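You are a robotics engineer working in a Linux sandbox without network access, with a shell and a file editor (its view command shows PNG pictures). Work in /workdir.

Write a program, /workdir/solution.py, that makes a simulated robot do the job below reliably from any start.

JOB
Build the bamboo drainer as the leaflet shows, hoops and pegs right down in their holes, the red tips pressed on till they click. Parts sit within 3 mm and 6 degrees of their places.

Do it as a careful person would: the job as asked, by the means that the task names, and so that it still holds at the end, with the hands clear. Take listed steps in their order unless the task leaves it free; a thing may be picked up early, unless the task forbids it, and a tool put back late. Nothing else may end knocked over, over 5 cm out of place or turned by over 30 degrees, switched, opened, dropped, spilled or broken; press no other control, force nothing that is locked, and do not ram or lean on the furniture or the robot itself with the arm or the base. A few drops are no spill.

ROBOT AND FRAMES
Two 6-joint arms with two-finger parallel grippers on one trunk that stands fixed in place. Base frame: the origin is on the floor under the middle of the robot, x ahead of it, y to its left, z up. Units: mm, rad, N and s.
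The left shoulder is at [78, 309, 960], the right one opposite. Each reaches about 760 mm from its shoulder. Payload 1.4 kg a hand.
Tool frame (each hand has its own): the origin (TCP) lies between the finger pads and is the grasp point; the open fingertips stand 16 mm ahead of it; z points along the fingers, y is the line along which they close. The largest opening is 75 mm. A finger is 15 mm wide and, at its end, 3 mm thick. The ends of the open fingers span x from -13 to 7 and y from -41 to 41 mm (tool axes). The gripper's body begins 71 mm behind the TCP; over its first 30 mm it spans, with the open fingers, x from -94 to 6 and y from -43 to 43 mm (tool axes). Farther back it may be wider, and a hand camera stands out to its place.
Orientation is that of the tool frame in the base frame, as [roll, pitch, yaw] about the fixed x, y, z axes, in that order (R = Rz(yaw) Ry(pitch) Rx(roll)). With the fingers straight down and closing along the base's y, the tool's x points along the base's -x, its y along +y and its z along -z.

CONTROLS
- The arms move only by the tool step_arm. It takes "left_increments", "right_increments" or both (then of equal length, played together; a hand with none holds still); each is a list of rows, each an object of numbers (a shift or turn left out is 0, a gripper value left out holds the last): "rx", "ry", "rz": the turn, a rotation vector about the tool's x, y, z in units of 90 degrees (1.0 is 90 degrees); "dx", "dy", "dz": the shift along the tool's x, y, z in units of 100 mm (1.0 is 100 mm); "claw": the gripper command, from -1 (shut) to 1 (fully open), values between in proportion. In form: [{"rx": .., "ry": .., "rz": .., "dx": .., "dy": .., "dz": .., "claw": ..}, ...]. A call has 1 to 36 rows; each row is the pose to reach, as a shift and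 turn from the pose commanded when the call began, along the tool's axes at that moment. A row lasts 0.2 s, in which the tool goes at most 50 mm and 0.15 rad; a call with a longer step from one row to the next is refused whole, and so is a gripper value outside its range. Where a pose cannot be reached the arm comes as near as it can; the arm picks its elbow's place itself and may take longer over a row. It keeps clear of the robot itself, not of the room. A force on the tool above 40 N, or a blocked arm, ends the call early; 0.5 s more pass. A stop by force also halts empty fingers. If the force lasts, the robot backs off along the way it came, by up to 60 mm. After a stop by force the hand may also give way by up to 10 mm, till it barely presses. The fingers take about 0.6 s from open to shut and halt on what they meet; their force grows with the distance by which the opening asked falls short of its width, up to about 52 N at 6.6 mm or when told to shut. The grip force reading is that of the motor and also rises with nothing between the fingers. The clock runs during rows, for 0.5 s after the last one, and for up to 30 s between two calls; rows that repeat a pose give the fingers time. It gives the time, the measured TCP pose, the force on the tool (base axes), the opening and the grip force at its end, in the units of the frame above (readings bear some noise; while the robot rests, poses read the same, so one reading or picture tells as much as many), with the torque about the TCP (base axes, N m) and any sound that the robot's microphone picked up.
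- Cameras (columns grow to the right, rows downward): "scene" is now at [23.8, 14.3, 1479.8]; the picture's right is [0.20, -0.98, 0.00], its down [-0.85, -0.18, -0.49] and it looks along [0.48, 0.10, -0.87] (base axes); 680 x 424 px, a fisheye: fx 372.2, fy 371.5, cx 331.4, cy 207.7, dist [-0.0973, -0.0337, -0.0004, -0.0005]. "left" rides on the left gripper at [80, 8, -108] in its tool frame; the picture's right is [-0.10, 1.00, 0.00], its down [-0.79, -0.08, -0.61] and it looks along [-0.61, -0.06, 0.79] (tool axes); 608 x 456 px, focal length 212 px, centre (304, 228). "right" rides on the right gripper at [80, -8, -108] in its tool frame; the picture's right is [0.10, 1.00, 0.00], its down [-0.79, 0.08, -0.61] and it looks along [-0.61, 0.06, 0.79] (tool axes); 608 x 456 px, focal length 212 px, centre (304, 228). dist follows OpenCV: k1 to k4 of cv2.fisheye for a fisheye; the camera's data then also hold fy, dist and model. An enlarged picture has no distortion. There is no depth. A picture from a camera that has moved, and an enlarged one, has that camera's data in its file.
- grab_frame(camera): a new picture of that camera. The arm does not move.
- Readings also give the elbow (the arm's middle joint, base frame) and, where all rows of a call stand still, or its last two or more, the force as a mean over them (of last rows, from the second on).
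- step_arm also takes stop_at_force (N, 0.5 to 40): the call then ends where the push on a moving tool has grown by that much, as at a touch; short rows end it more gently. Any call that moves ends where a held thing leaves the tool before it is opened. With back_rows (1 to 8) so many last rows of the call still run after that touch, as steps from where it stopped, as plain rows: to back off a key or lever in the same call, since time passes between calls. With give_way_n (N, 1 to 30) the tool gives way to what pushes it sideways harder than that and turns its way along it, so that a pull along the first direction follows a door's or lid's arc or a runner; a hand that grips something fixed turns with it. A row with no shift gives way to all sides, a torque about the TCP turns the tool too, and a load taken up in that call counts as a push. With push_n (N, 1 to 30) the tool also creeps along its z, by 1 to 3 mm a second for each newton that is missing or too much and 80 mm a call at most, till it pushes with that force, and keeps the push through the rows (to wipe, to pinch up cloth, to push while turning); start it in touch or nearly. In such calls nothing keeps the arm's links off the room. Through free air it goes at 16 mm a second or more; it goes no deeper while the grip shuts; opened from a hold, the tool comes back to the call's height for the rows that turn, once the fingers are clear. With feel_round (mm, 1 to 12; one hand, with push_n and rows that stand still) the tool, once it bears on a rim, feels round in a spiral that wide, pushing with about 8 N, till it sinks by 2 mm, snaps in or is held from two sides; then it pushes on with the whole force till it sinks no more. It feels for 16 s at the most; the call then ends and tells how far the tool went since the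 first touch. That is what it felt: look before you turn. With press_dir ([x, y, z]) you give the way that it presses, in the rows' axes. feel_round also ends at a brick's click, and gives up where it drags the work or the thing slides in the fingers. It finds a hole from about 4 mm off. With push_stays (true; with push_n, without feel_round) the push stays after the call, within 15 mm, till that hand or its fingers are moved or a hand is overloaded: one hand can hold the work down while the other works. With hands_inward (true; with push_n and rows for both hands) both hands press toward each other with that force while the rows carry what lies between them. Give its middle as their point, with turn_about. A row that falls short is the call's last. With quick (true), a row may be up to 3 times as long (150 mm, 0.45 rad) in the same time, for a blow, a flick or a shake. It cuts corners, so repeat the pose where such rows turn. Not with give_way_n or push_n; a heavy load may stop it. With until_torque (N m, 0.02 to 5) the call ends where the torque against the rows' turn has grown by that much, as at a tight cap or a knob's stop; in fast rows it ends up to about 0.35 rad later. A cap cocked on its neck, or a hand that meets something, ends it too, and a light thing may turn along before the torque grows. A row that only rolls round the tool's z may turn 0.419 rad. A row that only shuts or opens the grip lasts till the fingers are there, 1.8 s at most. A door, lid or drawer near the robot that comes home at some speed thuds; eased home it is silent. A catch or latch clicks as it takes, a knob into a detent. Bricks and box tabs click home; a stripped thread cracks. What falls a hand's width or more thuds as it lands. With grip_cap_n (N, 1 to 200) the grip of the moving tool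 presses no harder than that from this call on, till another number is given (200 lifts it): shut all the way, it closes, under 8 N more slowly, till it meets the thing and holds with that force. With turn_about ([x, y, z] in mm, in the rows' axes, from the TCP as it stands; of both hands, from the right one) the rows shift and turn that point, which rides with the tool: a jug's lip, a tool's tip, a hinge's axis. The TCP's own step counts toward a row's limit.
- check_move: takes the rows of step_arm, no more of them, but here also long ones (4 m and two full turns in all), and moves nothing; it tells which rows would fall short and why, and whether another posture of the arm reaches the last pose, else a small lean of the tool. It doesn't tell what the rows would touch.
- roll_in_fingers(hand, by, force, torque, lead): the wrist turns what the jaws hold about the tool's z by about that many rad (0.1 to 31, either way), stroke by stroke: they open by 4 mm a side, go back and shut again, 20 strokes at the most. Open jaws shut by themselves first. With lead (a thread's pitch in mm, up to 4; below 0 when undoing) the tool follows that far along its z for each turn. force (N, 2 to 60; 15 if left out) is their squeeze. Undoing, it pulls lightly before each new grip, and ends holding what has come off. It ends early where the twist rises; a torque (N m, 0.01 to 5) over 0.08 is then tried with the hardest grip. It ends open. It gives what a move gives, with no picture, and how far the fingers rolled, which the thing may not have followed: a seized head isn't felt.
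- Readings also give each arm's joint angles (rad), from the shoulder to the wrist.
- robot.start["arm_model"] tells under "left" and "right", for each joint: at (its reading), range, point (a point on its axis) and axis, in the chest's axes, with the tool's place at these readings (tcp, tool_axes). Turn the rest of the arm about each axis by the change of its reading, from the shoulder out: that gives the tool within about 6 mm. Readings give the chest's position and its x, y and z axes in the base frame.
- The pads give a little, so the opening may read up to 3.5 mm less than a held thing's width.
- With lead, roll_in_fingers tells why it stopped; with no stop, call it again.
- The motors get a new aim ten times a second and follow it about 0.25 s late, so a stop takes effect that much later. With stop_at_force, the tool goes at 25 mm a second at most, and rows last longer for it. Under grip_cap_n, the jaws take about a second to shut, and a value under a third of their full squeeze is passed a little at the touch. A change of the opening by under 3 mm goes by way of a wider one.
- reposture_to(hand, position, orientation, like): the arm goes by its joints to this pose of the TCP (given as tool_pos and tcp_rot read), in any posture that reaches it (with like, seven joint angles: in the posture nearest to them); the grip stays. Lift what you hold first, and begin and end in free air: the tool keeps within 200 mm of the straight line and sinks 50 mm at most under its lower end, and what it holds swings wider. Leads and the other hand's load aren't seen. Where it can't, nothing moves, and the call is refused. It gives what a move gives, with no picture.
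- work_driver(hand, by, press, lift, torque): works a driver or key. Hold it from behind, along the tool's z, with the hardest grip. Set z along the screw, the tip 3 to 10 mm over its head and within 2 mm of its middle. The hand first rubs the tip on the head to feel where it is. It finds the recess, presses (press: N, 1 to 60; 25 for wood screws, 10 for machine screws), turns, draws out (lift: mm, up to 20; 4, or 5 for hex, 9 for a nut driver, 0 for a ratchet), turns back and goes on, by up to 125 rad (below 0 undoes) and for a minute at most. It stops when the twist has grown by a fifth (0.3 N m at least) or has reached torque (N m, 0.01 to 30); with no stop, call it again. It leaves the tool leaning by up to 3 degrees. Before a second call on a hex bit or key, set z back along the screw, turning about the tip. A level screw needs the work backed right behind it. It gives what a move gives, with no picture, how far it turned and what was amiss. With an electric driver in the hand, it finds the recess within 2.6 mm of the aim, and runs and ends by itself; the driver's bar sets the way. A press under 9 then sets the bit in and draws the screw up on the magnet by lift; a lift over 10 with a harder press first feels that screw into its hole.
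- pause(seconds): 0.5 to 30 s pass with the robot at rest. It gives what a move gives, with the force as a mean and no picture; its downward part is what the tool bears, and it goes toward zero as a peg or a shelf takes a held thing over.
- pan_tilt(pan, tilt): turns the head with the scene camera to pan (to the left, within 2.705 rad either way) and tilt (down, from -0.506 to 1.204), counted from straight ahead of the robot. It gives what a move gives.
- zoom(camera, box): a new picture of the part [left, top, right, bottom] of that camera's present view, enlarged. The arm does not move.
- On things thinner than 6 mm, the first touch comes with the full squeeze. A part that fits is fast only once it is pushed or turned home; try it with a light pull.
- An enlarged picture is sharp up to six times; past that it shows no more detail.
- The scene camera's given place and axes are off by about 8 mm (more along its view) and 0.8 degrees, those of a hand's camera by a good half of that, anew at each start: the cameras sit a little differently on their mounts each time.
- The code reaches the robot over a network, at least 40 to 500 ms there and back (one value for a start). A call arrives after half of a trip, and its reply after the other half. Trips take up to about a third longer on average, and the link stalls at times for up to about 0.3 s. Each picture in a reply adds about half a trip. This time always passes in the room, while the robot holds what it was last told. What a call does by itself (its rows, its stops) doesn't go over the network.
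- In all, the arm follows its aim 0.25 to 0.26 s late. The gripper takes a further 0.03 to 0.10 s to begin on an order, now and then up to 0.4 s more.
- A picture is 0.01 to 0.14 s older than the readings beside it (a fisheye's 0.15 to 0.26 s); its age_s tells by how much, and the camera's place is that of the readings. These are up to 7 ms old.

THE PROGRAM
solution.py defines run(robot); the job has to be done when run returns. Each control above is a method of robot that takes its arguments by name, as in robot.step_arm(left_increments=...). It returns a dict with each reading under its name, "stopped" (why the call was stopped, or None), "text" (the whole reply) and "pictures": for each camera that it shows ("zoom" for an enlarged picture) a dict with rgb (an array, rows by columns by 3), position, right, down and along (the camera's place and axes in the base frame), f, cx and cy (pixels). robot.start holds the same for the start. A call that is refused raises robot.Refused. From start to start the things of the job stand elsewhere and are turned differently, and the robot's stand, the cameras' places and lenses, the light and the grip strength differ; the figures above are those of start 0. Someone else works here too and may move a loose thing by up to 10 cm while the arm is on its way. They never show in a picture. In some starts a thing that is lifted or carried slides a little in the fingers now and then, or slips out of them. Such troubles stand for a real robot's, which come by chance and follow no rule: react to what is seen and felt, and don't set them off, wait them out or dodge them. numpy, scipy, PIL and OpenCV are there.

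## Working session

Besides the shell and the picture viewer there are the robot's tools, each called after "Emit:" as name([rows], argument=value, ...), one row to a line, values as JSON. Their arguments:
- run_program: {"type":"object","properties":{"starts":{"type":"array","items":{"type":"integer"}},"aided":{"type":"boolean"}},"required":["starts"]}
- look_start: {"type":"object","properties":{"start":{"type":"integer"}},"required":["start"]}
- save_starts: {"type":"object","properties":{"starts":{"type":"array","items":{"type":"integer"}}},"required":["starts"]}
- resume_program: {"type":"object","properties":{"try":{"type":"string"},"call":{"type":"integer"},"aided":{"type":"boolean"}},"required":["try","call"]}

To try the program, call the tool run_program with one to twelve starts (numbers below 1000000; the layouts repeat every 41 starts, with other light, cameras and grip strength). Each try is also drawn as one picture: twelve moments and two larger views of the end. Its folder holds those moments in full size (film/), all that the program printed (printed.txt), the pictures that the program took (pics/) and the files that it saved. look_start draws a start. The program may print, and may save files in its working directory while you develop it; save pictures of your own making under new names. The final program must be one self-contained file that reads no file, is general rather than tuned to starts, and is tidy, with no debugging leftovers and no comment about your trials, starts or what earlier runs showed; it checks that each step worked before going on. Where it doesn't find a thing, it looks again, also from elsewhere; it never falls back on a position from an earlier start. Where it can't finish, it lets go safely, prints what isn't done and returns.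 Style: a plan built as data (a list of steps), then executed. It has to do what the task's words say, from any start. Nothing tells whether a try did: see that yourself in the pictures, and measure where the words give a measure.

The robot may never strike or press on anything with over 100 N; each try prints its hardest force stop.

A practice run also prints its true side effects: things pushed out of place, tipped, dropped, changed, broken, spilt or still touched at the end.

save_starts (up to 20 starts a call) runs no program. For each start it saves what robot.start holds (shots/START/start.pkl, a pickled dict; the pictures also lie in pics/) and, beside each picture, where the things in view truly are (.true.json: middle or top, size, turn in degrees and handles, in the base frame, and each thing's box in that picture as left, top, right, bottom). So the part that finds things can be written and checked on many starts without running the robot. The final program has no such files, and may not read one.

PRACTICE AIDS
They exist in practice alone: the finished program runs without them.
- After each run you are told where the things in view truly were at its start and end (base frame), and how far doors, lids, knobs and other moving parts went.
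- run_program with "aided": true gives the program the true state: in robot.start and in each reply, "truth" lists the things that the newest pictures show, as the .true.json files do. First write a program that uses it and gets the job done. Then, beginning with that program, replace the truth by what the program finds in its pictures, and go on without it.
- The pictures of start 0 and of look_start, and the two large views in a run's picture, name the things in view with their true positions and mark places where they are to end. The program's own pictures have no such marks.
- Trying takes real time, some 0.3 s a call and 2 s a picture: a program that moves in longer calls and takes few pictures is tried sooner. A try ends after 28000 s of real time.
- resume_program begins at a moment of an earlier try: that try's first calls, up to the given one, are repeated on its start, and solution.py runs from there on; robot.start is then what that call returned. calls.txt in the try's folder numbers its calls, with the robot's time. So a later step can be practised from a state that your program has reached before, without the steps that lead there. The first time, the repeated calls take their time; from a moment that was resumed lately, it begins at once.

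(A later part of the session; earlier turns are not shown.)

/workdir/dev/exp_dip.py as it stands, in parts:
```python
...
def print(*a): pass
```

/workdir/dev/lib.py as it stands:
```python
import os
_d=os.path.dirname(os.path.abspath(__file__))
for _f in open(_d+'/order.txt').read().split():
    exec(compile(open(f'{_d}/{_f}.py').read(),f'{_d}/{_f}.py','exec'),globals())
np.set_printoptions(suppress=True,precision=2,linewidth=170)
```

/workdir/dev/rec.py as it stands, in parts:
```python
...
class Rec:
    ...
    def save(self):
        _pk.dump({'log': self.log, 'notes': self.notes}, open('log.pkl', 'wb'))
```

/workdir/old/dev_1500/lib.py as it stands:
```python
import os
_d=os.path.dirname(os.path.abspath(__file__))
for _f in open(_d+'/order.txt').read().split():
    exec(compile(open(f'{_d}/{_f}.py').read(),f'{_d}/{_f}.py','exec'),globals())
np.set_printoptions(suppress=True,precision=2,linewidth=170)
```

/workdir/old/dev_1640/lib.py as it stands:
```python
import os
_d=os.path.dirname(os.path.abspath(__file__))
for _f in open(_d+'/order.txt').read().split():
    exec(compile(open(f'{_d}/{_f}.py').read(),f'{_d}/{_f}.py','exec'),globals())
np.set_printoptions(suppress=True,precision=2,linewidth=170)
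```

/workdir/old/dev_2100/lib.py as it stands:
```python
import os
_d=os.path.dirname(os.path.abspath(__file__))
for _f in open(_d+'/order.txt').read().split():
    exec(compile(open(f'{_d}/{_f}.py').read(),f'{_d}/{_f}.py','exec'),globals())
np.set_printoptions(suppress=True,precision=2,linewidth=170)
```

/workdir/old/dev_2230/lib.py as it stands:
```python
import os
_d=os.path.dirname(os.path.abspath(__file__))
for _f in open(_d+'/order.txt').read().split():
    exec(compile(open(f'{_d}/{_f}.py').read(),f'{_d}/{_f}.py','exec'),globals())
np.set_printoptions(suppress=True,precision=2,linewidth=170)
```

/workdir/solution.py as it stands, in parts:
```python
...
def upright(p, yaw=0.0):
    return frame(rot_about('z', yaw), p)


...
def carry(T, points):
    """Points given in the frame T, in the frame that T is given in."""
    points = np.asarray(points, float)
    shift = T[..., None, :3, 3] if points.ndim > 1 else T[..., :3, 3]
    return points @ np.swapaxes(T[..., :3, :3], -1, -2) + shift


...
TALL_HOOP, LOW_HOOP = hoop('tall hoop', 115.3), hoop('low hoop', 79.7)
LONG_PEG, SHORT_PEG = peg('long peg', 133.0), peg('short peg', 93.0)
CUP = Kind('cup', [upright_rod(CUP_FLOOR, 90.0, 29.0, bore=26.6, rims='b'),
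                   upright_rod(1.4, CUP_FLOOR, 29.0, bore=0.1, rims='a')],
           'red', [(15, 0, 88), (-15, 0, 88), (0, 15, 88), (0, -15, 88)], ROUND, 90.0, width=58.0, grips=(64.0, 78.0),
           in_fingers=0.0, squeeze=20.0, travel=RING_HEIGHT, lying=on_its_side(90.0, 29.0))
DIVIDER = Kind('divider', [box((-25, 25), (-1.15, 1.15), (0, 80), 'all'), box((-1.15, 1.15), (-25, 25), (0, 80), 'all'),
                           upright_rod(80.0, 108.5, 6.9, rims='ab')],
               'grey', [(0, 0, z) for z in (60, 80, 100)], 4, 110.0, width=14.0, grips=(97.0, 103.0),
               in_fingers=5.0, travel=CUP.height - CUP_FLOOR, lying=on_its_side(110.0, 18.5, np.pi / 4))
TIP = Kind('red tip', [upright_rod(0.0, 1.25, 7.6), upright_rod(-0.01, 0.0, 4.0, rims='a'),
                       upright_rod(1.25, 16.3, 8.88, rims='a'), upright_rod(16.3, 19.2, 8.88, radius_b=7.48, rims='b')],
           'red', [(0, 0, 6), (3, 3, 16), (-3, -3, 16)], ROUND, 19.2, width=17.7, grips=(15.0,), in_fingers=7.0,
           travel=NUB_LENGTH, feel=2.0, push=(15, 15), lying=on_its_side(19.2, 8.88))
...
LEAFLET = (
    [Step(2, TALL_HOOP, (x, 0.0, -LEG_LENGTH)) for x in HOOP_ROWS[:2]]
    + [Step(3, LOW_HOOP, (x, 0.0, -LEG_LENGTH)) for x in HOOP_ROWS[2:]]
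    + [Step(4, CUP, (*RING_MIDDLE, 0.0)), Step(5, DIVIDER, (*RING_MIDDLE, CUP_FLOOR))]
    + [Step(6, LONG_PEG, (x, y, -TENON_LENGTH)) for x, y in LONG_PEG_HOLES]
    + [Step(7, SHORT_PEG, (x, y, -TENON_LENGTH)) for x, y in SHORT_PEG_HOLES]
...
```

Emit:
run_program(starts=[400,401,402,403,404,405,406,407,408,409,410,411])

```text
start 400: the program ran to its end; ended at 1517 s after 837 calls; force stops 0; side effects: none; picture: runs/042_start400/film.png
truly, at the start (base frame, mm): drainer base middle [556.0, -17.0, 758.0], turned -95.0 degrees; tall plate hoop middle [525.0, 319.0, 801.0], turned -92.0 degrees; tall plate hoop middle [521.0, 231.0, 801.0], turned -92.0 degrees; low plate hoop middle [526.0, 363.0, 783.0], turned -92.0 degrees; low plate hoop middle [523.0, 275.0, 783.0], turned -92.0 degrees; cutlery cup middle [660.0, 337.0, 805.0], turned -92.0 degrees; cup divider middle [632.0, 243.0, 815.0], turned 167.0 degrees; long cup peg middle [587.0, -263.0, 810.0], turned -73.0 degrees; long cup peg middle [608.0, -330.0, 810.0], turned -73.0 degrees; short cup peg middle [525.0, -282.0, 790.0], turned -73.0 degrees; short cup peg middle [546.0, -349.0, 790.0], turned -73.0 degrees; peg tip middle [514.0, -350.0, 770.0], turned 29.0 degrees; peg tip middle [414.0, -317.0, 770.0], turned 107.0 degrees; peg tip middle [443.0, -400.0, 770.0], turned -67.0 degrees; peg packing middle [517.0, -322.0, 750.0], turned -73.0 degrees; hoop packing middle [584.0, 295.0, 750.0], turned -92.0 degrees
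truly, at the end (base frame, mm): drainer base middle [556.0, -17.0, 758.0], turned -95.0 degrees; tall plate hoop middle [569.0, 120.0, 805.0], turned -95.0 degrees; tall plate hoop middle [566.0, 88.0, 805.0], turned -95.0 degrees; low plate hoop middle [563.0, 56.0, 787.0], turned -95.0 degrees; low plate hoop middle [560.0, 24.0, 787.0], turned -96.0 degrees; cutlery cup middle [546.0, -142.0, 810.0], turned -137.0 degrees; cup divider middle [547.0, -142.0, 824.0], turned 84.0 degrees; long cup peg middle [607.0, -28.0, 814.0], turned -54.0 degrees; long cup peg middle [601.0, -94.0, 814.0], turned -62.0 degrees; short cup peg middle [508.0, -18.0, 794.0], turned -25.0 degrees; short cup peg middle [501.0, -85.0, 794.0], turned -103.0 degrees; peg tip middle [601.0, -94.0, 883.0], turned 52.0 degrees; peg tip middle [607.0, -27.0, 883.0], turned 25.0 degrees; peg tip middle [501.0, -85.0, 843.0], turned -27.0 degrees; peg tip middle [508.0, -18.0, 843.0], turned 19.0 degrees
The drainer is built.

start 401: the program ran to its end; ended at 1378 s after 753 calls; force stops 0; side effects: none; picture: runs/042_start401/film.png
truly, at the start (base frame, mm): drainer base middle [388.0, -96.0, 758.0], turned -172.0 degrees; tall plate hoop middle [320.0, 228.0, 801.0], turned -64.0 degrees; tall plate hoop middle [358.0, 149.0, 801.0], turned -64.0 degrees; low plate hoop middle [301.0, 268.0, 783.0], turned -64.0 degrees; low plate hoop middle [339.0, 189.0, 783.0], turned -64.0 degrees; cutlery cup middle [401.0, 310.0, 805.0], turned 45.0 degrees; cup divider middle [465.0, 200.0, 815.0], turned -143.0 degrees; long cup peg middle [464.0, -328.0, 810.0], turned -78.0 degrees; long cup peg middle [478.0, -396.0, 810.0], turned -78.0 degrees; short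 cup peg middle [400.0, -341.0, 790.0], turned -78.0 degrees; short cup peg middle [415.0, -410.0, 790.0], turned -78.0 degrees; peg tip middle [324.0, -348.0, 770.0], turned -30.0 degrees; peg tip middle [379.0, -434.0, 770.0], turned -110.0 degrees; peg tip middle [286.0, -365.0, 770.0], turned 102.0 degrees; peg tip middle [300.0, -434.0, 770.0], turned 102.0 degrees; peg packing middle [388.0, -380.0, 750.0], turned -78.0 degrees
truly, at the end (base frame, mm): drainer base middle [388.0, -96.0, 758.0], turned -172.0 degrees; tall plate hoop middle [524.0, -77.0, 805.0], turned -172.0 degrees; tall plate hoop middle [493.0, -81.0, 805.0], turned -172.0 degrees; low plate hoop middle [460.0, -85.0, 787.0], turned -172.0 degrees; low plate hoop middle [429.0, -90.0, 787.0], turned -172.0 degrees; cutlery cup middle [265.0, -115.0, 810.0], turned 158.0 degrees; cup divider middle [264.0, -114.0, 824.0], turned -172.0 degrees; long cup peg middle [390.0, -148.0, 814.0], turned -48.0 degrees; long cup peg middle [323.0, -157.0, 814.0], turned -3.0 degrees; short cup peg middle [376.0, -49.0, 794.0], turned -57.0 degrees; short cup peg middle [310.0, -58.0, 794.0], turned -5.0 degrees; peg tip middle [310.0, -58.0, 843.0], turned 63.0 degrees; peg tip middle [390.0, -148.0, 883.0], turned -55.0 degrees; peg tip middle [323.0, -157.0, 883.0], turned 45.0 degrees; peg tip middle [376.0, -49.0, 843.0], turned -104.0 degrees; peg packing middle [387.0, -379.0, 750.0], turned -78.0 degrees
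The drainer is built.

start 402: the program ran to its end; ended at 1458 s after 769 calls; force stops 0; side effects: none; picture: runs/042_start402/film.png
truly, at the start (base frame, mm): drainer base middle [509.0, -219.0, 758.0], turned -178.0 degrees; tall plate hoop middle [523.0, 184.0, 801.0], turned -96.0 degrees; tall plate hoop middle [513.0, 96.0, 801.0], turned -96.0 degrees; low plate hoop middle [528.0, 227.0, 783.0], turned -96.0 degrees; low plate hoop middle [518.0, 140.0, 783.0], turned -96.0 degrees; cutlery cup middle [657.0, 168.0, 805.0], turned 12.0 degrees; cup divider middle [683.0, 71.0, 815.0], turned -8.0 degrees; long cup peg middle [601.0, -397.0, 810.0], turned -81.0 degrees; long cup peg middle [613.0, -466.0, 810.0], turned -81.0 degrees; short cup peg middle [537.0, -408.0, 790.0], turned -81.0 degrees; short cup peg middle [549.0, -477.0, 790.0], turned -81.0 degrees; peg tip middle [492.0, -415.0, 770.0], turned 9.0 degrees; peg tip middle [485.0, -488.0, 770.0], turned 99.0 degrees; peg tip middle [422.0, -427.0, 770.0], turned 99.0 degrees; peg tip middle [433.0, -496.0, 770.0], turned 99.0 degrees; peg packing middle [523.0, -446.0, 750.0], turned -81.0 degrees
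truly, at the end (base frame, mm): drainer base middle [509.0, -219.0, 758.0], turned -178.0 degrees; tall plate hoop middle [615.0, -215.0, 805.0], turned -177.0 degrees; tall plate hoop middle [647.0, -214.0, 805.0], turned -178.0 degrees; low plate hoop middle [551.0, -218.0, 787.0], turned -178.0 degrees; low plate hoop middle [583.0, -217.0, 787.0], turned -178.0 degrees; cutlery cup middle [386.0, -227.0, 810.0], turned -32.0 degrees; cup divider middle [386.0, -228.0, 824.0], turned -88.0 degrees; long cup peg middle [507.0, -271.0, 814.0], turned -68.0 degrees; long cup peg middle [439.0, -274.0, 814.0], turned -13.0 degrees; short cup peg middle [503.0, -172.0, 794.0], turned -67.0 degrees; short cup peg middle [435.0, -174.0, 794.0], turned 138.0 degrees; peg tip middle [435.0, -174.0, 843.0], turned -163.0 degrees; peg tip middle [439.0, -274.0, 883.0], turned -35.0 degrees; peg tip middle [503.0, -172.0, 843.0], turned -32.0 degrees; peg tip middle [507.0, -271.0, 883.0], turned 126.0 degrees
The drainer is built.

start 403: the program ran to its end; ended at 1515 s after 796 calls; force stops 0; side effects: none; picture: runs/042_start403/film.png
truly, at the start (base frame, mm): drainer base middle [527.0, 155.0, 758.0], turned -176.0 degrees; tall plate hoop middle [459.0, 420.0, 801.0], turned -86.0 degrees; tall plate hoop middle [465.0, 332.0, 801.0], turned -86.0 degrees; low plate hoop middle [456.0, 464.0, 783.0], turned -86.0 degrees; low plate hoop middle [462.0, 376.0, 783.0], turned -86.0 degrees; cutlery cup middle [592.0, 452.0, 805.0], turned -86.0 degrees; cup divider middle [598.0, 362.0, 815.0], turned -86.0 degrees; long cup peg middle [617.0, -191.0, 810.0], turned -76.0 degrees; long cup peg middle [634.0, -259.0, 810.0], turned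 -76.0 degrees; short cup peg middle [554.0, -207.0, 790.0], turned -76.0 degrees; short cup peg middle [570.0, -275.0, 790.0], turned -76.0 degrees; peg tip middle [491.0, -222.0, 770.0], turned 104.0 degrees; peg tip middle [507.0, -290.0, 770.0], turned 104.0 degrees; peg tip middle [437.0, -219.0, 770.0], turned -85.0 degrees; peg tip middle [477.0, -327.0, 770.0], turned -62.0 degrees; peg packing middle [543.0, -245.0, 750.0], turned -76.0 degrees
truly, at the end (base frame, mm): drainer base middle [527.0, 155.0, 758.0], turned -176.0 degrees; tall plate hoop middle [632.0, 161.0, 805.0], turned -176.0 degrees; tall plate hoop middle [665.0, 164.0, 805.0], turned 4.0 degrees; low plate hoop middle [599.0, 159.0, 787.0], turned -176.0 degrees; low plate hoop middle [568.0, 158.0, 787.0], turned -176.0 degrees; cutlery cup middle [403.0, 144.0, 810.0], turned -83.0 degrees; cup divider middle [403.0, 144.0, 824.0], turned -87.0 degrees; long cup peg middle [525.0, 102.0, 814.0], turned -41.0 degrees; long cup peg middle [458.0, 98.0, 814.0], turned -31.0 degrees; short cup peg middle [518.0, 202.0, 794.0], turned -54.0 degrees; short cup peg middle [452.0, 198.0, 794.0], turned -9.0 degrees; peg tip middle [452.0, 198.0, 843.0], turned -170.0 degrees; peg tip middle [519.0, 202.0, 843.0], turned -165.0 degrees; peg tip middle [458.0, 98.0, 883.0], turned -108.0 degrees; peg tip middle [525.0, 102.0, 883.0], turned -61.0 degrees
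The drainer is built.

start 404: the program ran to its end; ended at 1237 s after 769 calls; force stops 0; side effects: none; picture: runs/042_start404/film.png
truly, at the start (base frame, mm): drainer base middle [432.0, -73.0, 758.0], turned 2.0 degrees; tall plate hoop middle [382.0, 189.0, 801.0], turned -96.0 degrees; tall plate hoop middle [373.0, 101.0, 801.0], turned -96.0 degrees; low plate hoop middle [387.0, 232.0, 783.0], turned -96.0 degrees; low plate hoop middle [377.0, 145.0, 783.0], turned -96.0 degrees; cutlery cup middle [537.0, 217.0, 805.0], turned 104.0 degrees; cup divider middle [528.0, 118.0, 815.0], turned -63.0 degrees; long cup peg middle [487.0, -372.0, 810.0], turned -84.0 degrees; long cup peg middle [494.0, -441.0, 810.0], turned -84.0 degrees; short cup peg middle [422.0, -379.0, 790.0], turned -84.0 degrees; short cup peg middle [430.0, -449.0, 790.0], turned -84.0 degrees; peg tip middle [378.0, -394.0, 770.0], turned -126.0 degrees; peg tip middle [365.0, -456.0, 770.0], turned 96.0 degrees; peg tip middle [326.0, -388.0, 770.0], turned 146.0 degrees; peg tip middle [314.0, -462.0, 770.0], turned 96.0 degrees; peg packing middle [406.0, -416.0, 750.0], turned -84.0 degrees
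truly, at the end (base frame, mm): drainer base middle [432.0, -73.0, 758.0], turned 2.0 degrees; tall plate hoop middle [326.0, -76.0, 805.0], turned -178.0 degrees; tall plate hoop middle [294.0, -77.0, 805.0], turned -178.0 degrees; low plate hoop middle [390.0, -74.0, 787.0], turned -178.0 degrees; low plate hoop middle [358.0, -75.0, 787.0], turned -178.0 degrees; cutlery cup middle [556.0, -69.0, 810.0], turned 110.0 degrees; cup divider middle [556.0, -70.0, 824.0], turned -88.0 degrees; long cup peg middle [503.0, -19.0, 814.0], turned -37.0 degrees; long cup peg middle [436.0, -21.0, 814.0], turned -32.0 degrees; short cup peg middle [506.0, -119.0, 794.0], turned 116.0 degrees; short cup peg middle [439.0, -121.0, 794.0], turned 157.0 degrees; peg tip middle [439.0, -121.0, 843.0], turned 100.0 degrees; peg tip middle [503.0, -19.0, 883.0], turned 93.0 degrees; peg tip middle [506.0, -119.0, 843.0], turned 147.0 degrees; peg tip middle [436.0, -21.0, 883.0], turned -28.0 degrees; peg packing middle [405.0, -416.0, 750.0], turned -84.0 degrees
The drainer is built.

start 405: the program ran to its end; ended at 1378 s after 765 calls; force stops 0; side effects: none; picture: runs/042_start405/film.png
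truly, at the start (base frame, mm): drainer base middle [440.0, -65.0, 758.0], turned 53.0 degrees; tall plate hoop middle [413.0, 269.0, 801.0], turned -94.0 degrees; tall plate hoop middle [407.0, 181.0, 801.0], turned -94.0 degrees; low plate hoop middle [416.0, 313.0, 783.0], turned -94.0 degrees; low plate hoop middle [410.0, 225.0, 783.0], turned -94.0 degrees; cutlery cup middle [532.0, 266.0, 805.0], turned -49.0 degrees; cup divider middle [574.0, 173.0, 815.0], turned 3.0 degrees; long cup peg middle [505.0, -317.0, 810.0], turned -91.0 degrees; long cup peg middle [503.0, -387.0, 810.0], turned -91.0 degrees; short cup peg middle [440.0, -316.0, 790.0], turned -91.0 degrees; short cup peg middle [438.0, -386.0, 790.0], turned -91.0 degrees; peg tip middle [366.0, -291.0, 770.0], turned -138.0 degrees; peg tip middle [373.0, -384.0, 770.0], turned 89.0 degrees; peg tip middle [323.0, -313.0, 770.0], turned 89.0 degrees; peg tip middle [338.0, -377.0, 770.0], turned -100.0 degrees; peg packing middle [419.0, -350.0, 750.0], turned -91.0 degrees
truly, at the end (base frame, mm): drainer base middle [440.0, -65.0, 758.0], turned 53.0 degrees; tall plate hoop middle [377.0, -150.0, 805.0], turned -127.0 degrees; tall plate hoop middle [358.0, -176.0, 805.0], turned -127.0 degrees; low plate hoop middle [396.0, -124.0, 787.0], turned -127.0 degrees; low plate hoop middle [415.0, -99.0, 787.0], turned -127.0 degrees; cutlery cup middle [513.0, 35.0, 810.0], turned -75.0 degrees; cup divider middle [513.0, 34.0, 824.0], turned -38.0 degrees; long cup peg middle [442.0, 24.0, 814.0], turned -38.0 degrees; long cup peg middle [402.0, -30.0, 814.0], turned -26.0 degrees; short cup peg middle [482.0, -90.0, 794.0], turned 123.0 degrees; short cup peg middle [522.0, -36.0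, 794.0], turned -72.0 degrees; peg tip middle [522.0, -36.0, 843.0], turned 171.0 degrees; peg tip middle [442.0, 24.0, 883.0], turned 115.0 degrees; peg tip middle [402.0, -30.0, 884.0], turned 117.0 degrees; peg tip middle [482.0, -90.0, 843.0], turned -80.0 degrees
The drainer is built.

start 406: the program ran to its end; ended at 1384 s after 745 calls; force stops 0; side effects: none; picture: runs/042_start406/film.png
truly, at the start (base frame, mm): drainer base middle [429.0, 108.0, 758.0], turned -164.0 degrees; tall plate hoop middle [430.0, 384.0, 801.0], turned -89.0 degrees; tall plate hoop middle [431.0, 296.0, 801.0], turned -89.0 degrees; low plate hoop middle [429.0, 428.0, 783.0], turned -89.0 degrees; low plate hoop middle [430.0, 340.0, 783.0], turned -89.0 degrees; cutlery cup middle [530.0, 394.0, 805.0], turned 156.0 degrees; cup divider middle [565.0, 318.0, 815.0], turned -89.0 degrees; long cup peg middle [506.0, -203.0, 810.0], turned -97.0 degrees; long cup peg middle [498.0, -273.0, 810.0], turned -97.0 degrees; short cup peg middle [442.0, -195.0, 790.0], turned -97.0 degrees; short cup peg middle [433.0, -264.0, 790.0], turned -97.0 degrees; peg tip middle [375.0, -164.0, 770.0], turned -166.0 degrees; peg tip middle [349.0, -266.0, 770.0], turned -78.0 degrees; peg tip middle [326.0, -180.0, 770.0], turned 83.0 degrees; peg tip middle [291.0, -271.0, 770.0], turned 22.0 degrees; peg packing middle [418.0, -227.0, 750.0], turned -97.0 degrees
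truly, at the end (base frame, mm): drainer base middle [429.0, 108.0, 758.0], turned -164.0 degrees; tall plate hoop middle [562.0, 147.0, 805.0], turned -164.0 degrees; tall plate hoop middle [529.0, 138.0, 805.0], turned -164.0 degrees; low plate hoop middle [469.0, 120.0, 787.0], turned -163.0 degrees; low plate hoop middle [500.0, 129.0, 787.0], turned -164.0 degrees; cutlery cup middle [311.0, 72.0, 810.0], turned 84.0 degrees; cup divider middle [310.0, 73.0, 824.0], turned -74.0 degrees; long cup peg middle [375.0, 38.0, 814.0], turned -38.0 degrees; long cup peg middle [439.0, 57.0, 814.0], turned -60.0 degrees; short cup peg middle [411.0, 153.0, 794.0], turned -54.0 degrees; short cup peg middle [347.0, 134.0, 794.0], turned -56.0 degrees; peg tip middle [411.0, 153.0, 843.0], turned 162.0 degrees; peg tip middle [439.0, 57.0, 883.0], turned -109.0 degrees; peg tip middle [347.0, 134.0, 843.0], turned -174.0 degrees; peg tip middle [375.0, 38.0, 883.0], turned -51.0 degrees
The drainer is built.

start 407: the program ran to its end; ended at 1559 s after 888 calls; force stops 0; side effects: none; picture: runs/042_start407/film.png
truly, at the start (base frame, mm): drainer base middle [598.0, -72.0, 758.0], turned -82.0 degrees; tall plate hoop middle [514.0, 260.0, 801.0], turned -84.0 degrees; tall plate hoop middle [523.0, 173.0, 801.0], turned -84.0 degrees; low plate hoop middle [509.0, 304.0, 783.0], turned -84.0 degrees; low plate hoop middle [519.0, 216.0, 783.0], turned -84.0 degrees; cutlery cup middle [625.0, 314.0, 805.0], turned 20.0 degrees; cup divider middle [672.0, 184.0, 815.0], turned 14.0 degrees; long cup peg middle [573.0, -332.0, 810.0], turned -91.0 degrees; long cup peg middle [572.0, -402.0, 810.0], turned -91.0 degrees; short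 cup peg middle [509.0, -331.0, 790.0], turned -91.0 degrees; short cup peg middle [507.0, -401.0, 790.0], turned -91.0 degrees; peg tip middle [490.0, -431.0, 770.0], turned -76.0 degrees; peg tip middle [393.0, -303.0, 770.0], turned 73.0 degrees; peg tip middle [377.0, -427.0, 770.0], turned 117.0 degrees; peg packing middle [488.0, -365.0, 750.0], turned -91.0 degrees; hoop packing middle [576.0, 245.0, 750.0], turned -84.0 degrees
truly, at the end (base frame, mm): drainer base middle [598.0, -72.0, 758.0], turned -82.0 degrees; tall plate hoop middle [579.0, 65.0, 805.0], turned -82.0 degrees; tall plate hoop middle [584.0, 33.0, 805.0], turned -82.0 degrees; low plate hoop middle [588.0, 1.0, 787.0], turned -82.0 degrees; low plate hoop middle [592.0, -31.0, 787.0], turned -82.0 degrees; cutlery cup middle [617.0, -194.0, 810.0], turned 16.0 degrees; cup divider middle [618.0, -194.0, 824.0], turned 9.0 degrees; long cup peg middle [650.0, -70.0, 814.0], turned -74.0 degrees; long cup peg middle [660.0, -136.0, 814.0], turned -57.0 degrees; short cup peg middle [551.0, -84.0, 794.0], turned -72.0 degrees; short cup peg middle [561.0, -150.0, 794.0], turned -127.0 degrees; peg tip middle [660.0, -136.0, 883.0], turned 159.0 degrees; peg tip middle [650.0, -70.0, 883.0], turned -77.0 degrees; peg tip middle [561.0, -150.0, 843.0], turned 122.0 degrees; peg tip middle [551.0, -84.0, 843.0], turned -139.0 degrees
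The drainer is built.

start 408: the program ran to its end; ended at 1300 s after 752 calls; force stops 0; side effects: none; picture: runs/042_start408/film.png
truly, at the start (base frame, mm): drainer base middle [406.0, -24.0, 758.0], turned -108.0 degrees; tall plate hoop middle [299.0, 303.0, 801.0], turned -81.0 degrees; tall plate hoop middle [313.0, 217.0, 801.0], turned -81.0 degrees; low plate hoop middle [292.0, 347.0, 783.0], turned -81.0 degrees; low plate hoop middle [306.0, 260.0, 783.0], turned -81.0 degrees; cutlery cup middle [444.0, 376.0, 805.0], turned 96.0 degrees; cup divider middle [412.0, 230.0, 815.0], turned -52.0 degrees; long cup peg middle [431.0, -283.0, 810.0], turned -90.0 degrees; long cup peg middle [431.0, -353.0, 810.0], turned -90.0 degrees; short cup peg middle [366.0, -283.0, 790.0], turned -90.0 degrees; short cup peg middle [366.0, -353.0, 790.0], turned -90.0 degrees; peg tip middle [301.0, -284.0, 770.0], turned 90.0 degrees; peg tip middle [301.0, -354.0, 770.0], turned 90.0 degrees; peg tip middle [249.0, -284.0, 770.0], turned 90.0 degrees; peg tip middle [249.0, -354.0, 770.0], turned 90.0 degrees; peg packing middle [346.0, -318.0, 750.0], turned -90.0 degrees
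truly, at the end (base frame, mm): drainer base middle [406.0, -24.0, 758.0], turned -108.0 degrees; tall plate hoop middle [449.0, 108.0, 805.0], turned -108.0 degrees; tall plate hoop middle [438.0, 75.0, 805.0], turned -108.0 degrees; low plate hoop middle [429.0, 47.0, 787.0], turned -108.0 degrees; low plate hoop middle [419.0, 16.0, 787.0], turned -108.0 degrees; cutlery cup middle [370.0, -143.0, 810.0], turned -2.0 degrees; cup divider middle [370.0, -144.0, 824.0], turned -108.0 degrees; long cup peg middle [454.0, -44.0, 814.0], turned -49.0 degrees; long cup peg middle [433.0, -108.0, 814.0], turned -68.0 degrees; short cup peg middle [359.0, -14.0, 794.0], turned -35.0 degrees; short cup peg middle [339.0, -77.0, 794.0], turned 131.0 degrees; peg tip middle [433.0, -108.0, 883.0], turned 48.0 degrees; peg tip middle [454.0, -44.0, 883.0], turned -52.0 degrees; peg tip middle [339.0, -77.0, 843.0], turned -143.0 degrees; peg tip middle [359.0, -14.0, 843.0], turned -112.0 degrees; peg packing middle [346.0, -319.0, 750.0], turned -90.0 degrees
The drainer is built.

start 409: the program ran to its end; ended at 1505 s after 807 calls; force stops 0; side effects: none; picture: runs/042_start409/film.png
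truly, at the start (base frame, mm): drainer base middle [435.0, -8.0, 758.0], turned -180.0 degrees; tall plate hoop middle [380.0, 281.0, 801.0], turned -87.0 degrees; tall plate hoop middle [384.0, 193.0, 801.0], turned -87.0 degrees; low plate hoop middle [377.0, 325.0, 783.0], turned -87.0 degrees; low plate hoop middle [382.0, 237.0, 783.0], turned -87.0 degrees; cutlery cup middle [521.0, 328.0, 805.0], turned 37.0 degrees; cup divider middle [518.0, 221.0, 815.0], turned -87.0 degrees; long cup peg middle [523.0, -262.0, 810.0], turned -92.0 degrees; long cup peg middle [521.0, -332.0, 810.0], turned -92.0 degrees; short cup peg middle [458.0, -260.0, 790.0], turned -92.0 degrees; short cup peg middle [456.0, -329.0, 790.0], turned -92.0 degrees; peg tip middle [394.0, -257.0, 770.0], turned 88.0 degrees; peg tip middle [391.0, -327.0, 770.0], turned 88.0 degrees; peg tip middle [359.0, -250.0, 770.0], turned -53.0 degrees; peg tip middle [339.0, -325.0, 770.0], turned 88.0 degrees; peg packing middle [437.0, -294.0, 750.0], turned -92.0 degrees
truly, at the end (base frame, mm): drainer base middle [435.0, -8.0, 758.0], turned -180.0 degrees; tall plate hoop middle [572.0, -7.0, 805.0], turned -180.0 degrees; tall plate hoop middle [541.0, -7.0, 805.0], turned -180.0 degrees; low plate hoop middle [509.0, -7.0, 787.0], turned -180.0 degrees; low plate hoop middle [477.0, -8.0, 787.0], turned -180.0 degrees; cutlery cup middle [310.0, -10.0, 810.0], turned 147.0 degrees; cup divider middle [310.0, -10.0, 824.0], turned -89.0 degrees; long cup peg middle [363.0, -59.0, 814.0], turned 100.0 degrees; long cup peg middle [430.0, -59.0, 814.0], turned 147.0 degrees; short cup peg middle [363.0, 41.0, 794.0], turned -36.0 degrees; short cup peg middle [430.0, 40.0, 794.0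], turned 149.0 degrees; peg tip middle [430.0, -59.0, 883.0], turned 113.0 degrees; peg tip middle [363.0, 41.0, 843.0], turned 123.0 degrees; peg tip middle [363.0, -59.0, 883.0], turned -32.0 degrees; peg tip middle [430.0, 40.0, 843.0], turned 171.0 degrees
The drainer is built.

start 410: the program ran to its end; ended at 1363 s after 786 calls; force stops 0; side effects: none; picture: runs/042_start410/film.png
truly, at the start (base frame, mm): drainer base middle [499.0, -68.0, 758.0], turned 95.0 degrees; tall plate hoop middle [504.0, 266.0, 801.0], turned -85.0 degrees; tall plate hoop middle [511.0, 178.0, 801.0], turned -85.0 degrees; low plate hoop middle [500.0, 310.0, 783.0], turned -85.0 degrees; low plate hoop middle [507.0, 222.0, 783.0], turned -85.0 degrees; cutlery cup middle [636.0, 300.0, 805.0], turned -85.0 degrees; cup divider middle [674.0, 231.0, 815.0], turned 85.0 degrees; long cup peg middle [591.0, -359.0, 810.0], turned -99.0 degrees; short cup peg middle [527.0, -349.0, 790.0], turned -99.0 degrees; short cup peg middle [517.0, -418.0, 790.0], turned -99.0 degrees; peg tip middle [463.0, -339.0, 770.0], turned 81.0 degrees; peg tip middle [452.0, -408.0, 770.0], turned 81.0 degrees; peg tip middle [405.0, -299.0, 770.0], turned -86.0 degrees; peg tip middle [377.0, -402.0, 770.0], turned 131.0 degrees; peg packing middle [502.0, -381.0, 750.0], turned -99.0 degrees; hoop packing middle [565.0, 249.0, 750.0], turned -85.0 degrees
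truly, at the end (base frame, mm): drainer base middle [499.0, -68.0, 758.0], turned 95.0 degrees; tall plate hoop middle [513.0, -206.0, 805.0], turned -84.0 degrees; tall plate hoop middle [510.0, -174.0, 805.0], turned -85.0 degrees; low plate hoop middle [504.0, -110.0, 787.0], turned -85.0 degrees; low plate hoop middle [507.0, -142.0, 787.0], turned -85.0 degrees; cutlery cup middle [485.0, 55.0, 810.0], turned -116.0 degrees; cup divider middle [486.0, 55.0, 824.0], turned 95.0 degrees; long cup peg middle [441.0, -1.0, 814.0], turned -55.0 degrees; long cup peg middle [447.0, -69.0, 814.0], turned -52.0 degrees; short cup peg middle [540.0, 8.0, 794.0], turned -55.0 degrees; short cup peg middle [546.0, -59.0, 794.0], turned -49.0 degrees; peg tip middle [546.0, -59.0, 843.0], turned 163.0 degrees; peg tip middle [540.0, 8.0, 843.0], turned 92.0 degrees; peg tip middle [447.0, -69.0, 883.0], turned -44.0 degrees; peg tip middle [441.0, -1.0, 883.0], turned -8.0 degrees
The drainer is built.

start 411: the program ran to its end; ended at 1275 s after 715 calls; force stops 0; side effects: none; picture: runs/042_start411/film.png
truly, at the start (base frame, mm): drainer base middle [487.0, -4.0, 758.0], turned 42.0 degrees; tall plate hoop middle [435.0, 306.0, 801.0], turned -87.0 degrees; tall plate hoop middle [440.0, 218.0, 801.0], turned -87.0 degrees; low plate hoop middle [433.0, 350.0, 783.0], turned -87.0 degrees; low plate hoop middle [437.0, 262.0, 783.0], turned -87.0 degrees; cutlery cup middle [596.0, 329.0, 805.0], turned 62.0 degrees; cup divider middle [573.0, 246.0, 815.0], turned -87.0 degrees; long cup peg middle [569.0, -325.0, 810.0], turned -101.0 degrees; long cup peg middle [555.0, -394.0, 810.0], turned -101.0 degrees; short cup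 peg middle [505.0, -313.0, 790.0], turned -101.0 degrees; short cup peg middle [492.0, -382.0, 790.0], turned -101.0 degrees; peg tip middle [428.0, -389.0, 770.0], turned -98.0 degrees; peg tip middle [426.0, -291.0, 770.0], turned 16.0 degrees; peg tip middle [377.0, -360.0, 770.0], turned 79.0 degrees; hoop packing middle [496.0, 287.0, 750.0], turned -87.0 degrees; peg packing middle [479.0, -344.0, 750.0], turned -101.0 degrees
truly, at the end (base frame, mm): drainer base middle [487.0, -4.0, 758.0], turned 42.0 degrees; tall plate hoop middle [384.0, -96.0, 805.0], turned -138.0 degrees; tall plate hoop middle [408.0, -74.0, 805.0], turned -138.0 degrees; low plate hoop middle [456.0, -32.0, 787.0], turned -138.0 degrees; low plate hoop middle [432.0, -53.0, 787.0], turned -138.0 degrees; cutlery cup middle [578.0, 80.0, 810.0], turned 54.0 degrees; cup divider middle [579.0, 79.0, 824.0], turned -138.0 degrees; long cup peg middle [456.0, 39.0, 814.0], turned -59.0 degrees; long cup peg middle [506.0, 83.0, 814.0], turned -69.0 degrees; short cup peg middle [523.0, -36.0, 794.0], turned -54.0 degrees; short cup peg middle [573.0, 8.0, 794.0], turned -66.0 degrees; peg tip middle [506.0, 83.0, 883.0], turned 125.0 degrees; peg tip middle [573.0, 8.0, 843.0], turned -2.0 degrees; peg tip middle [523.0, -36.0, 843.0], turned 103.0 degrees; peg tip middle [456.0, 38.0, 883.0], turned -165.0 degrees
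The drainer is built.
```

```bash
cd /workdir; md5sum solution.py old/solution_0030.py; cat dev/final.py; ls runs/042_start403; python3 dev/final.py 042 2>&1 | cut -c1-200 | tail -14; cat runs/042_*/printed.txt | sort | uniq -c
```

```text
767c7e0d389a2e9dc539d5427c400130  solution.py
767c7e0d389a2e9dc539d5427c400130  old/solution_0030.py
"""True end state against the leaflet, from the last truths in an aided log."""
import sys,glob; sys.path.insert(0,'dev')
from lib import *
from logs import Log
NAME={'tall hoop':'tall plate hoop','low hoop':'low plate hoop','cup':'cutlery cup','divider':'cup divider','long peg':'long cup peg','short peg':'short cup peg','red tip':'peg tip'}
for a in sys.argv[1:]:
  for d in sorted(glob.glob('runs/'+a+'*')):
    L=Log(d); truths=[r['truth'] for n,k,r in L.log if r.get('truth')]
    b=[x for t in truths for x in t if x['name']=='drainer base'][-1]
    B=upright(np.array(b['centre'])+[0,0,7],np.radians(b['yaw']))
    out=[]
    for s in LEAFLET:
        want=carry(B,np.array(s.spot)+[0,0,s.kind.height/2]); got=None
        for t in truths[::-1]:
            c=[x for x in t if x['name']==NAME[s.kind.name] and np.linalg.norm(np.array(x['centre'])-want)<14]
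            if c: got=c[0]; break
        if got is None: out.append('  --  '); continue
        e=np.array(got['centre'])-want
        out.append('%.1f/%d'%(np.linalg.norm(e[:2]),got.get('tilt',0))+('!z%.0f'%e[2] if abs(e[2])>2.2 else ''))
    print(d[5:].ljust(13),' '.join(out))
calls.txt
film
film.png
pics
printed.txt
solution.py
Traceback (most recent call last):
  File "/workdir/dev/final.py", line 8, in <module>
    L=Log(d); truths=[r['truth'] for n,k,r in L.log if r.get('truth')]
  File "/workdir/dev/logs.py", line 4, in __init__
    s.d=d; L=pickle.load(open(d+'/log.pkl','rb')); s.log=L['log']; s.notes=L['notes']
                         ~~~~^^^^^^^^^^^^^^^^^^^
FileNotFoundError: [Errno 2] No such file or directory: 'runs/042_start400/log.pkl'
     12 The drainer is built.
```

View /workdir/runs/042_start403/film.png

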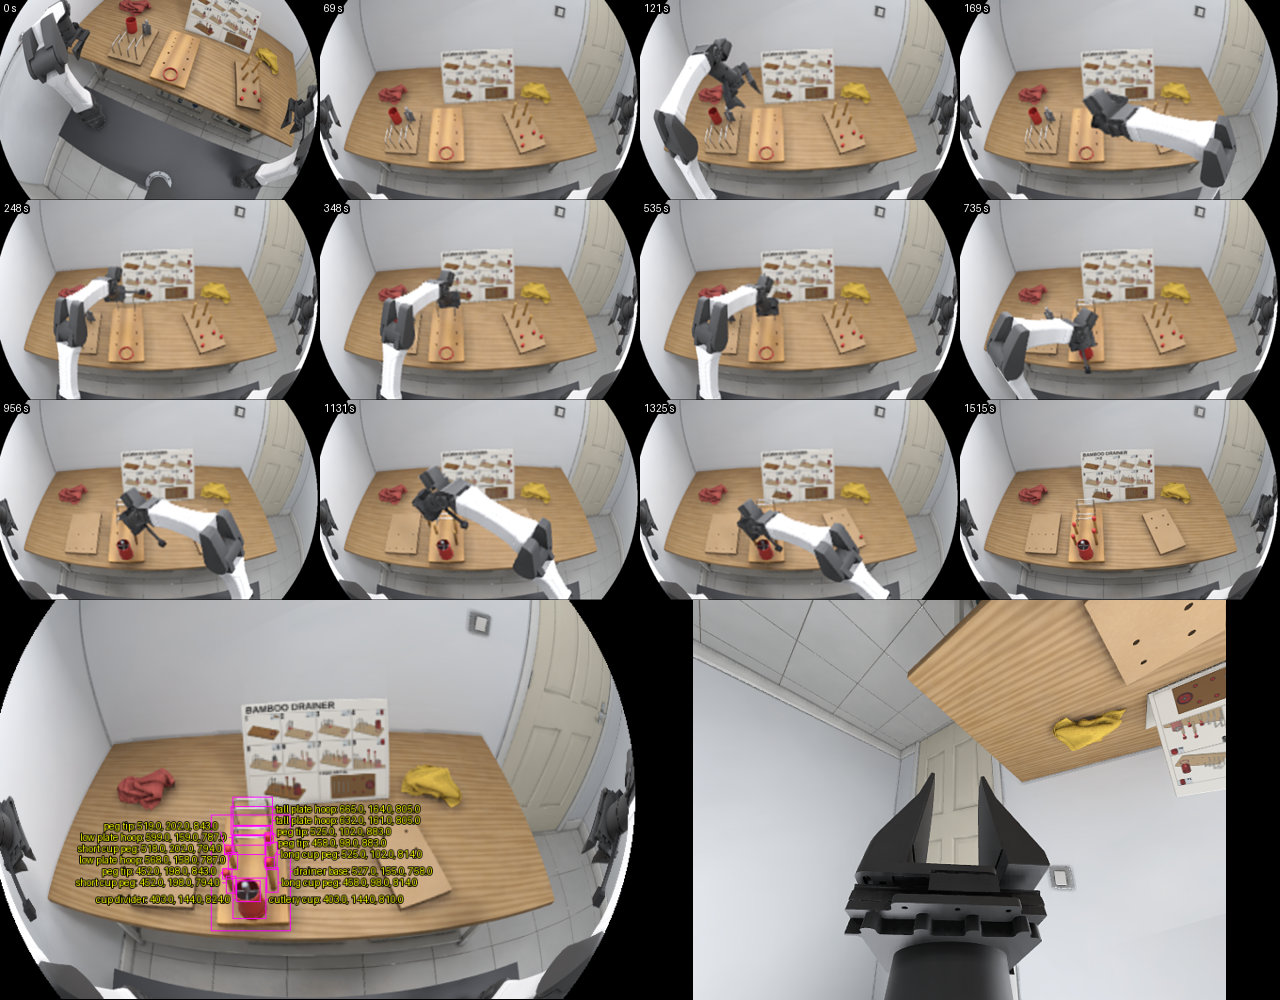

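```bash
cd /workdir; cat > dev/measure042.py <<'E'
import sys; sys.path.insert(0,'dev')
from lib import *
# base x y yaw | tall x2, low x2, cup, divider (x y z yaw) | long x2, short x2, tips x4 (x y z)
D={
400:"556 -17 -95|569 120 805 -95,566 88 805 -95,563 56 787 -95,560 24 787 -96,546 -142 810 -137,547 -142 824 84|607 -28 814,601 -94 814,508 -18 794,501 -85 794,601 -94 883,607 -27 883,501 -85 843,508 -18 843",
401:"388 -96 -172|524 -77 805 -172,493 -81 805 -172,460 -85 787 -172,429 -90 787 -172,265 -115 810 158,264 -114 824 -172|390 -148 814,323 -157 814,376 -49 794,310 -58 794,310 -58 843,390 -148 883,323 -157 883,376 -49 843",
402:"509 -219 -178|615 -215 805 -177,647 -214 805 -178,551 -218 787 -178,583 -217 787 -178,386 -227 810 -32,386 -228 824 -88|507 -271 814,439 -274 814,503 -172 794,435 -174 794,435 -174 843,439 -274 883,503 -172 843,507 -271 883",
403:"527 155 -176|632 161 805 -176,665 164 805 4,599 159 787 -176,568 158 787 -176,403 144 810 -83,403 144 824 -87|525 102 814,458 98 814,518 202 794,452 198 794,452 198 843,519 202 843,458 98 883,525 102 883",
404:"432 -73 2|326 -76 805 -178,294 -77 805 -178,390 -74 787 -178,358 -75 787 -178,556 -69 810 110,556 -70 824 -88|503 -19 814,436 -21 814,506 -119 794,439 -121 794,439 -121 843,503 -19 883,506 -119 843,436 -21 883",
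405:"440 -65 53|377 -150 805 -127,358 -176 805 -127,396 -124 787 -127,415 -99 787 -127,513 35 810 -75,513 34 824 -38|442 24 814,402 -30 814,482 -90 794,522 -36 794,522 -36 843,442 24 883,402 -30 884,482 -90 843",
406:"429 108 -164|562 147 805 -164,529 138 805 -164,469 120 787 -163,500 129 787 -164,311 72 810 84,310 73 824 -74|375 38 814,439 57 814,411 153 794,347 134 794,411 153 843,439 57 883,347 134 843,375 38 883",
407:"598 -72 -82|579 65 805 -82,584 33 805 -82,588 1 787 -82,592 -31 787 -82,617 -194 810 16,618 -194 824 9|650 -70 814,660 -136 814,551 -84 794,561 -150 794,660 -136 883,650 -70 883,561 -150 843,551 -84 843",
408:"406 -24 -108|449 108 805 -108,438 75 805 -108,429 47 787 -108,419 16 787 -108,370 -143 810 -2,370 -144 824 -108|454 -44 814,433 -108 814,359 -14 794,339 -77 794,433 -108 883,454 -44 883,339 -77 843,359 -14 843",
409:"435 -8 -180|572 -7 805 -180,541 -7 805 -180,509 -7 787 -180,477 -8 787 -180,310 -10 810 147,310 -10 824 -89|363 -59 814,430 -59 814,363 41 794,430 40 794,430 -59 883,363 41 843,363 -59 883,430 40 843",
410:"499 -68 95|513 -206 805 -84,510 -174 805 -85,504 -110 787 -85,507 -142 787 -85,485 55 810 -116,486 55 824 95|441 -1 814,447 -69 814,540 8 794,546 -59 794,546 -59 843,540 8 843,447 -69 883,441 -1 883",
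411:"487 -4 42|384 -96 805 -138,408 -74 805 -138,456 -32 787 -138,432 -53 787 -138,578 80 810 54,579 79 824 -138|456 39 814,506 83 814,523 -36 794,573 8 794,506 83 883,573 8 843,523 -36 843,456 38 883"}
K=[TALL_HOOP]*2+[LOW_HOOP]*2+[CUP,DIVIDER]+[LONG_PEG]*2+[SHORT_PEG]*2+[TIP]*4
for s,t in D.items():
    b,p,r=t.split('|'); b=np.array(b.split(),float); P=[np.array(x.split(),float) for x in (p+','+r).split(',')]
    B=upright([b[0],b[1],765],np.radians(b[2])); e=[]; used=set(); turn=[]
    for k,x in zip(K,P):
        c=[(np.linalg.norm(carry(B,np.array(st.spot)+[0,0,k.height/2])-x[:3]),i) for i,st in enumerate(LEAFLET) if st.kind is k]
        d,i=min(c); used.add(i); e.append(d)
        if k in (TALL_HOOP,LOW_HOOP,DIVIDER): turn.append(abs((x[3]-b[2]+45)%90-45))
    print(s,'places',len(used),'worst %.1f mm (%s)'%(max(e),K[int(np.argmax(e))].name),'worst turn %.0f'%max(turn))
E
python3 dev/measure042.py; grep -il "stopped\|blocked\|thud" runs/042_*/calls.txt; head -3 runs/042_start400/calls.txt | cut -c1-200; sed -n 260,270p solution.py
python3 - <<'E'
from PIL import Image
import glob
ims=[Image.open(f).crop((130,760,570,970)) for f in sorted(glob.glob('/workdir/runs/042_*/film.png'))]
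last=[]
import os
for d in sorted(glob.glob('/workdir/runs/042_*')):
    fs=sorted(glob.glob(d+'/film/*')); im=Image.open(fs[-1]); last.append((im,fs[-1]))
print(last[0][1],last[0][0].size)
W,H=last[0][0].size
M=Image.new('RGB',(3*520,4*280))
for i,(im,f) in enumerate(last):
    M.paste(im.crop((int(W*.2),int(H*.42),int(W*.8),int(H*.93))).resize((520,280),Image.LANCZOS),(520*(i%3),280*(i//3)))
M.save('/workdir/ends042.png')
E
```

```text
400 places 14 worst 2.4 mm (long peg) worst turn 1
401 places 14 worst 2.4 mm (divider) worst turn 0
402 places 14 worst 2.5 mm (divider) worst turn 1
403 places 14 worst 2.3 mm (low hoop) worst turn 1
404 places 14 worst 3.6 mm (divider) worst turn 0
405 places 14 worst 1.8 mm (short peg) worst turn 1
406 places 14 worst 2.2 mm (tall hoop) worst turn 1
407 places 14 worst 1.7 mm (short peg) worst turn 1
408 places 14 worst 2.1 mm (tall hoop) worst turn 0
409 places 14 worst 1.9 mm (long peg) worst turn 1
410 places 14 worst 2.0 mm (tall hoop) worst turn 1
411 places 14 worst 2.1 mm (divider) worst turn 0
1 3.9 s step_arm
2 7.8 s step_arm
3 9.2 s pan_tilt
        return np.c_[points, np.zeros(len(points))]

    def hides(self, eye, p, skin):
        first, last = span(-1e7, -skin, self.faces[:, :3] @ eye + self.faces[:, 3], (p - eye) @ self.faces[:, :3].T)
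        return np.maximum(first.max(1), 0) < np.minimum(last.min(1), 1)

    def edges(self, eye, step):
        points, tangents = [np.zeros((0, 3))], [np.zeros((0, 3))]
        for a, b in self.lines:
            t = spaced(np.linalg.norm(b - a), step)
            points.append(a + np.outer(t, b - a))
/workdir/runs/042_start400/film/11_1517s.png (640, 400)
```

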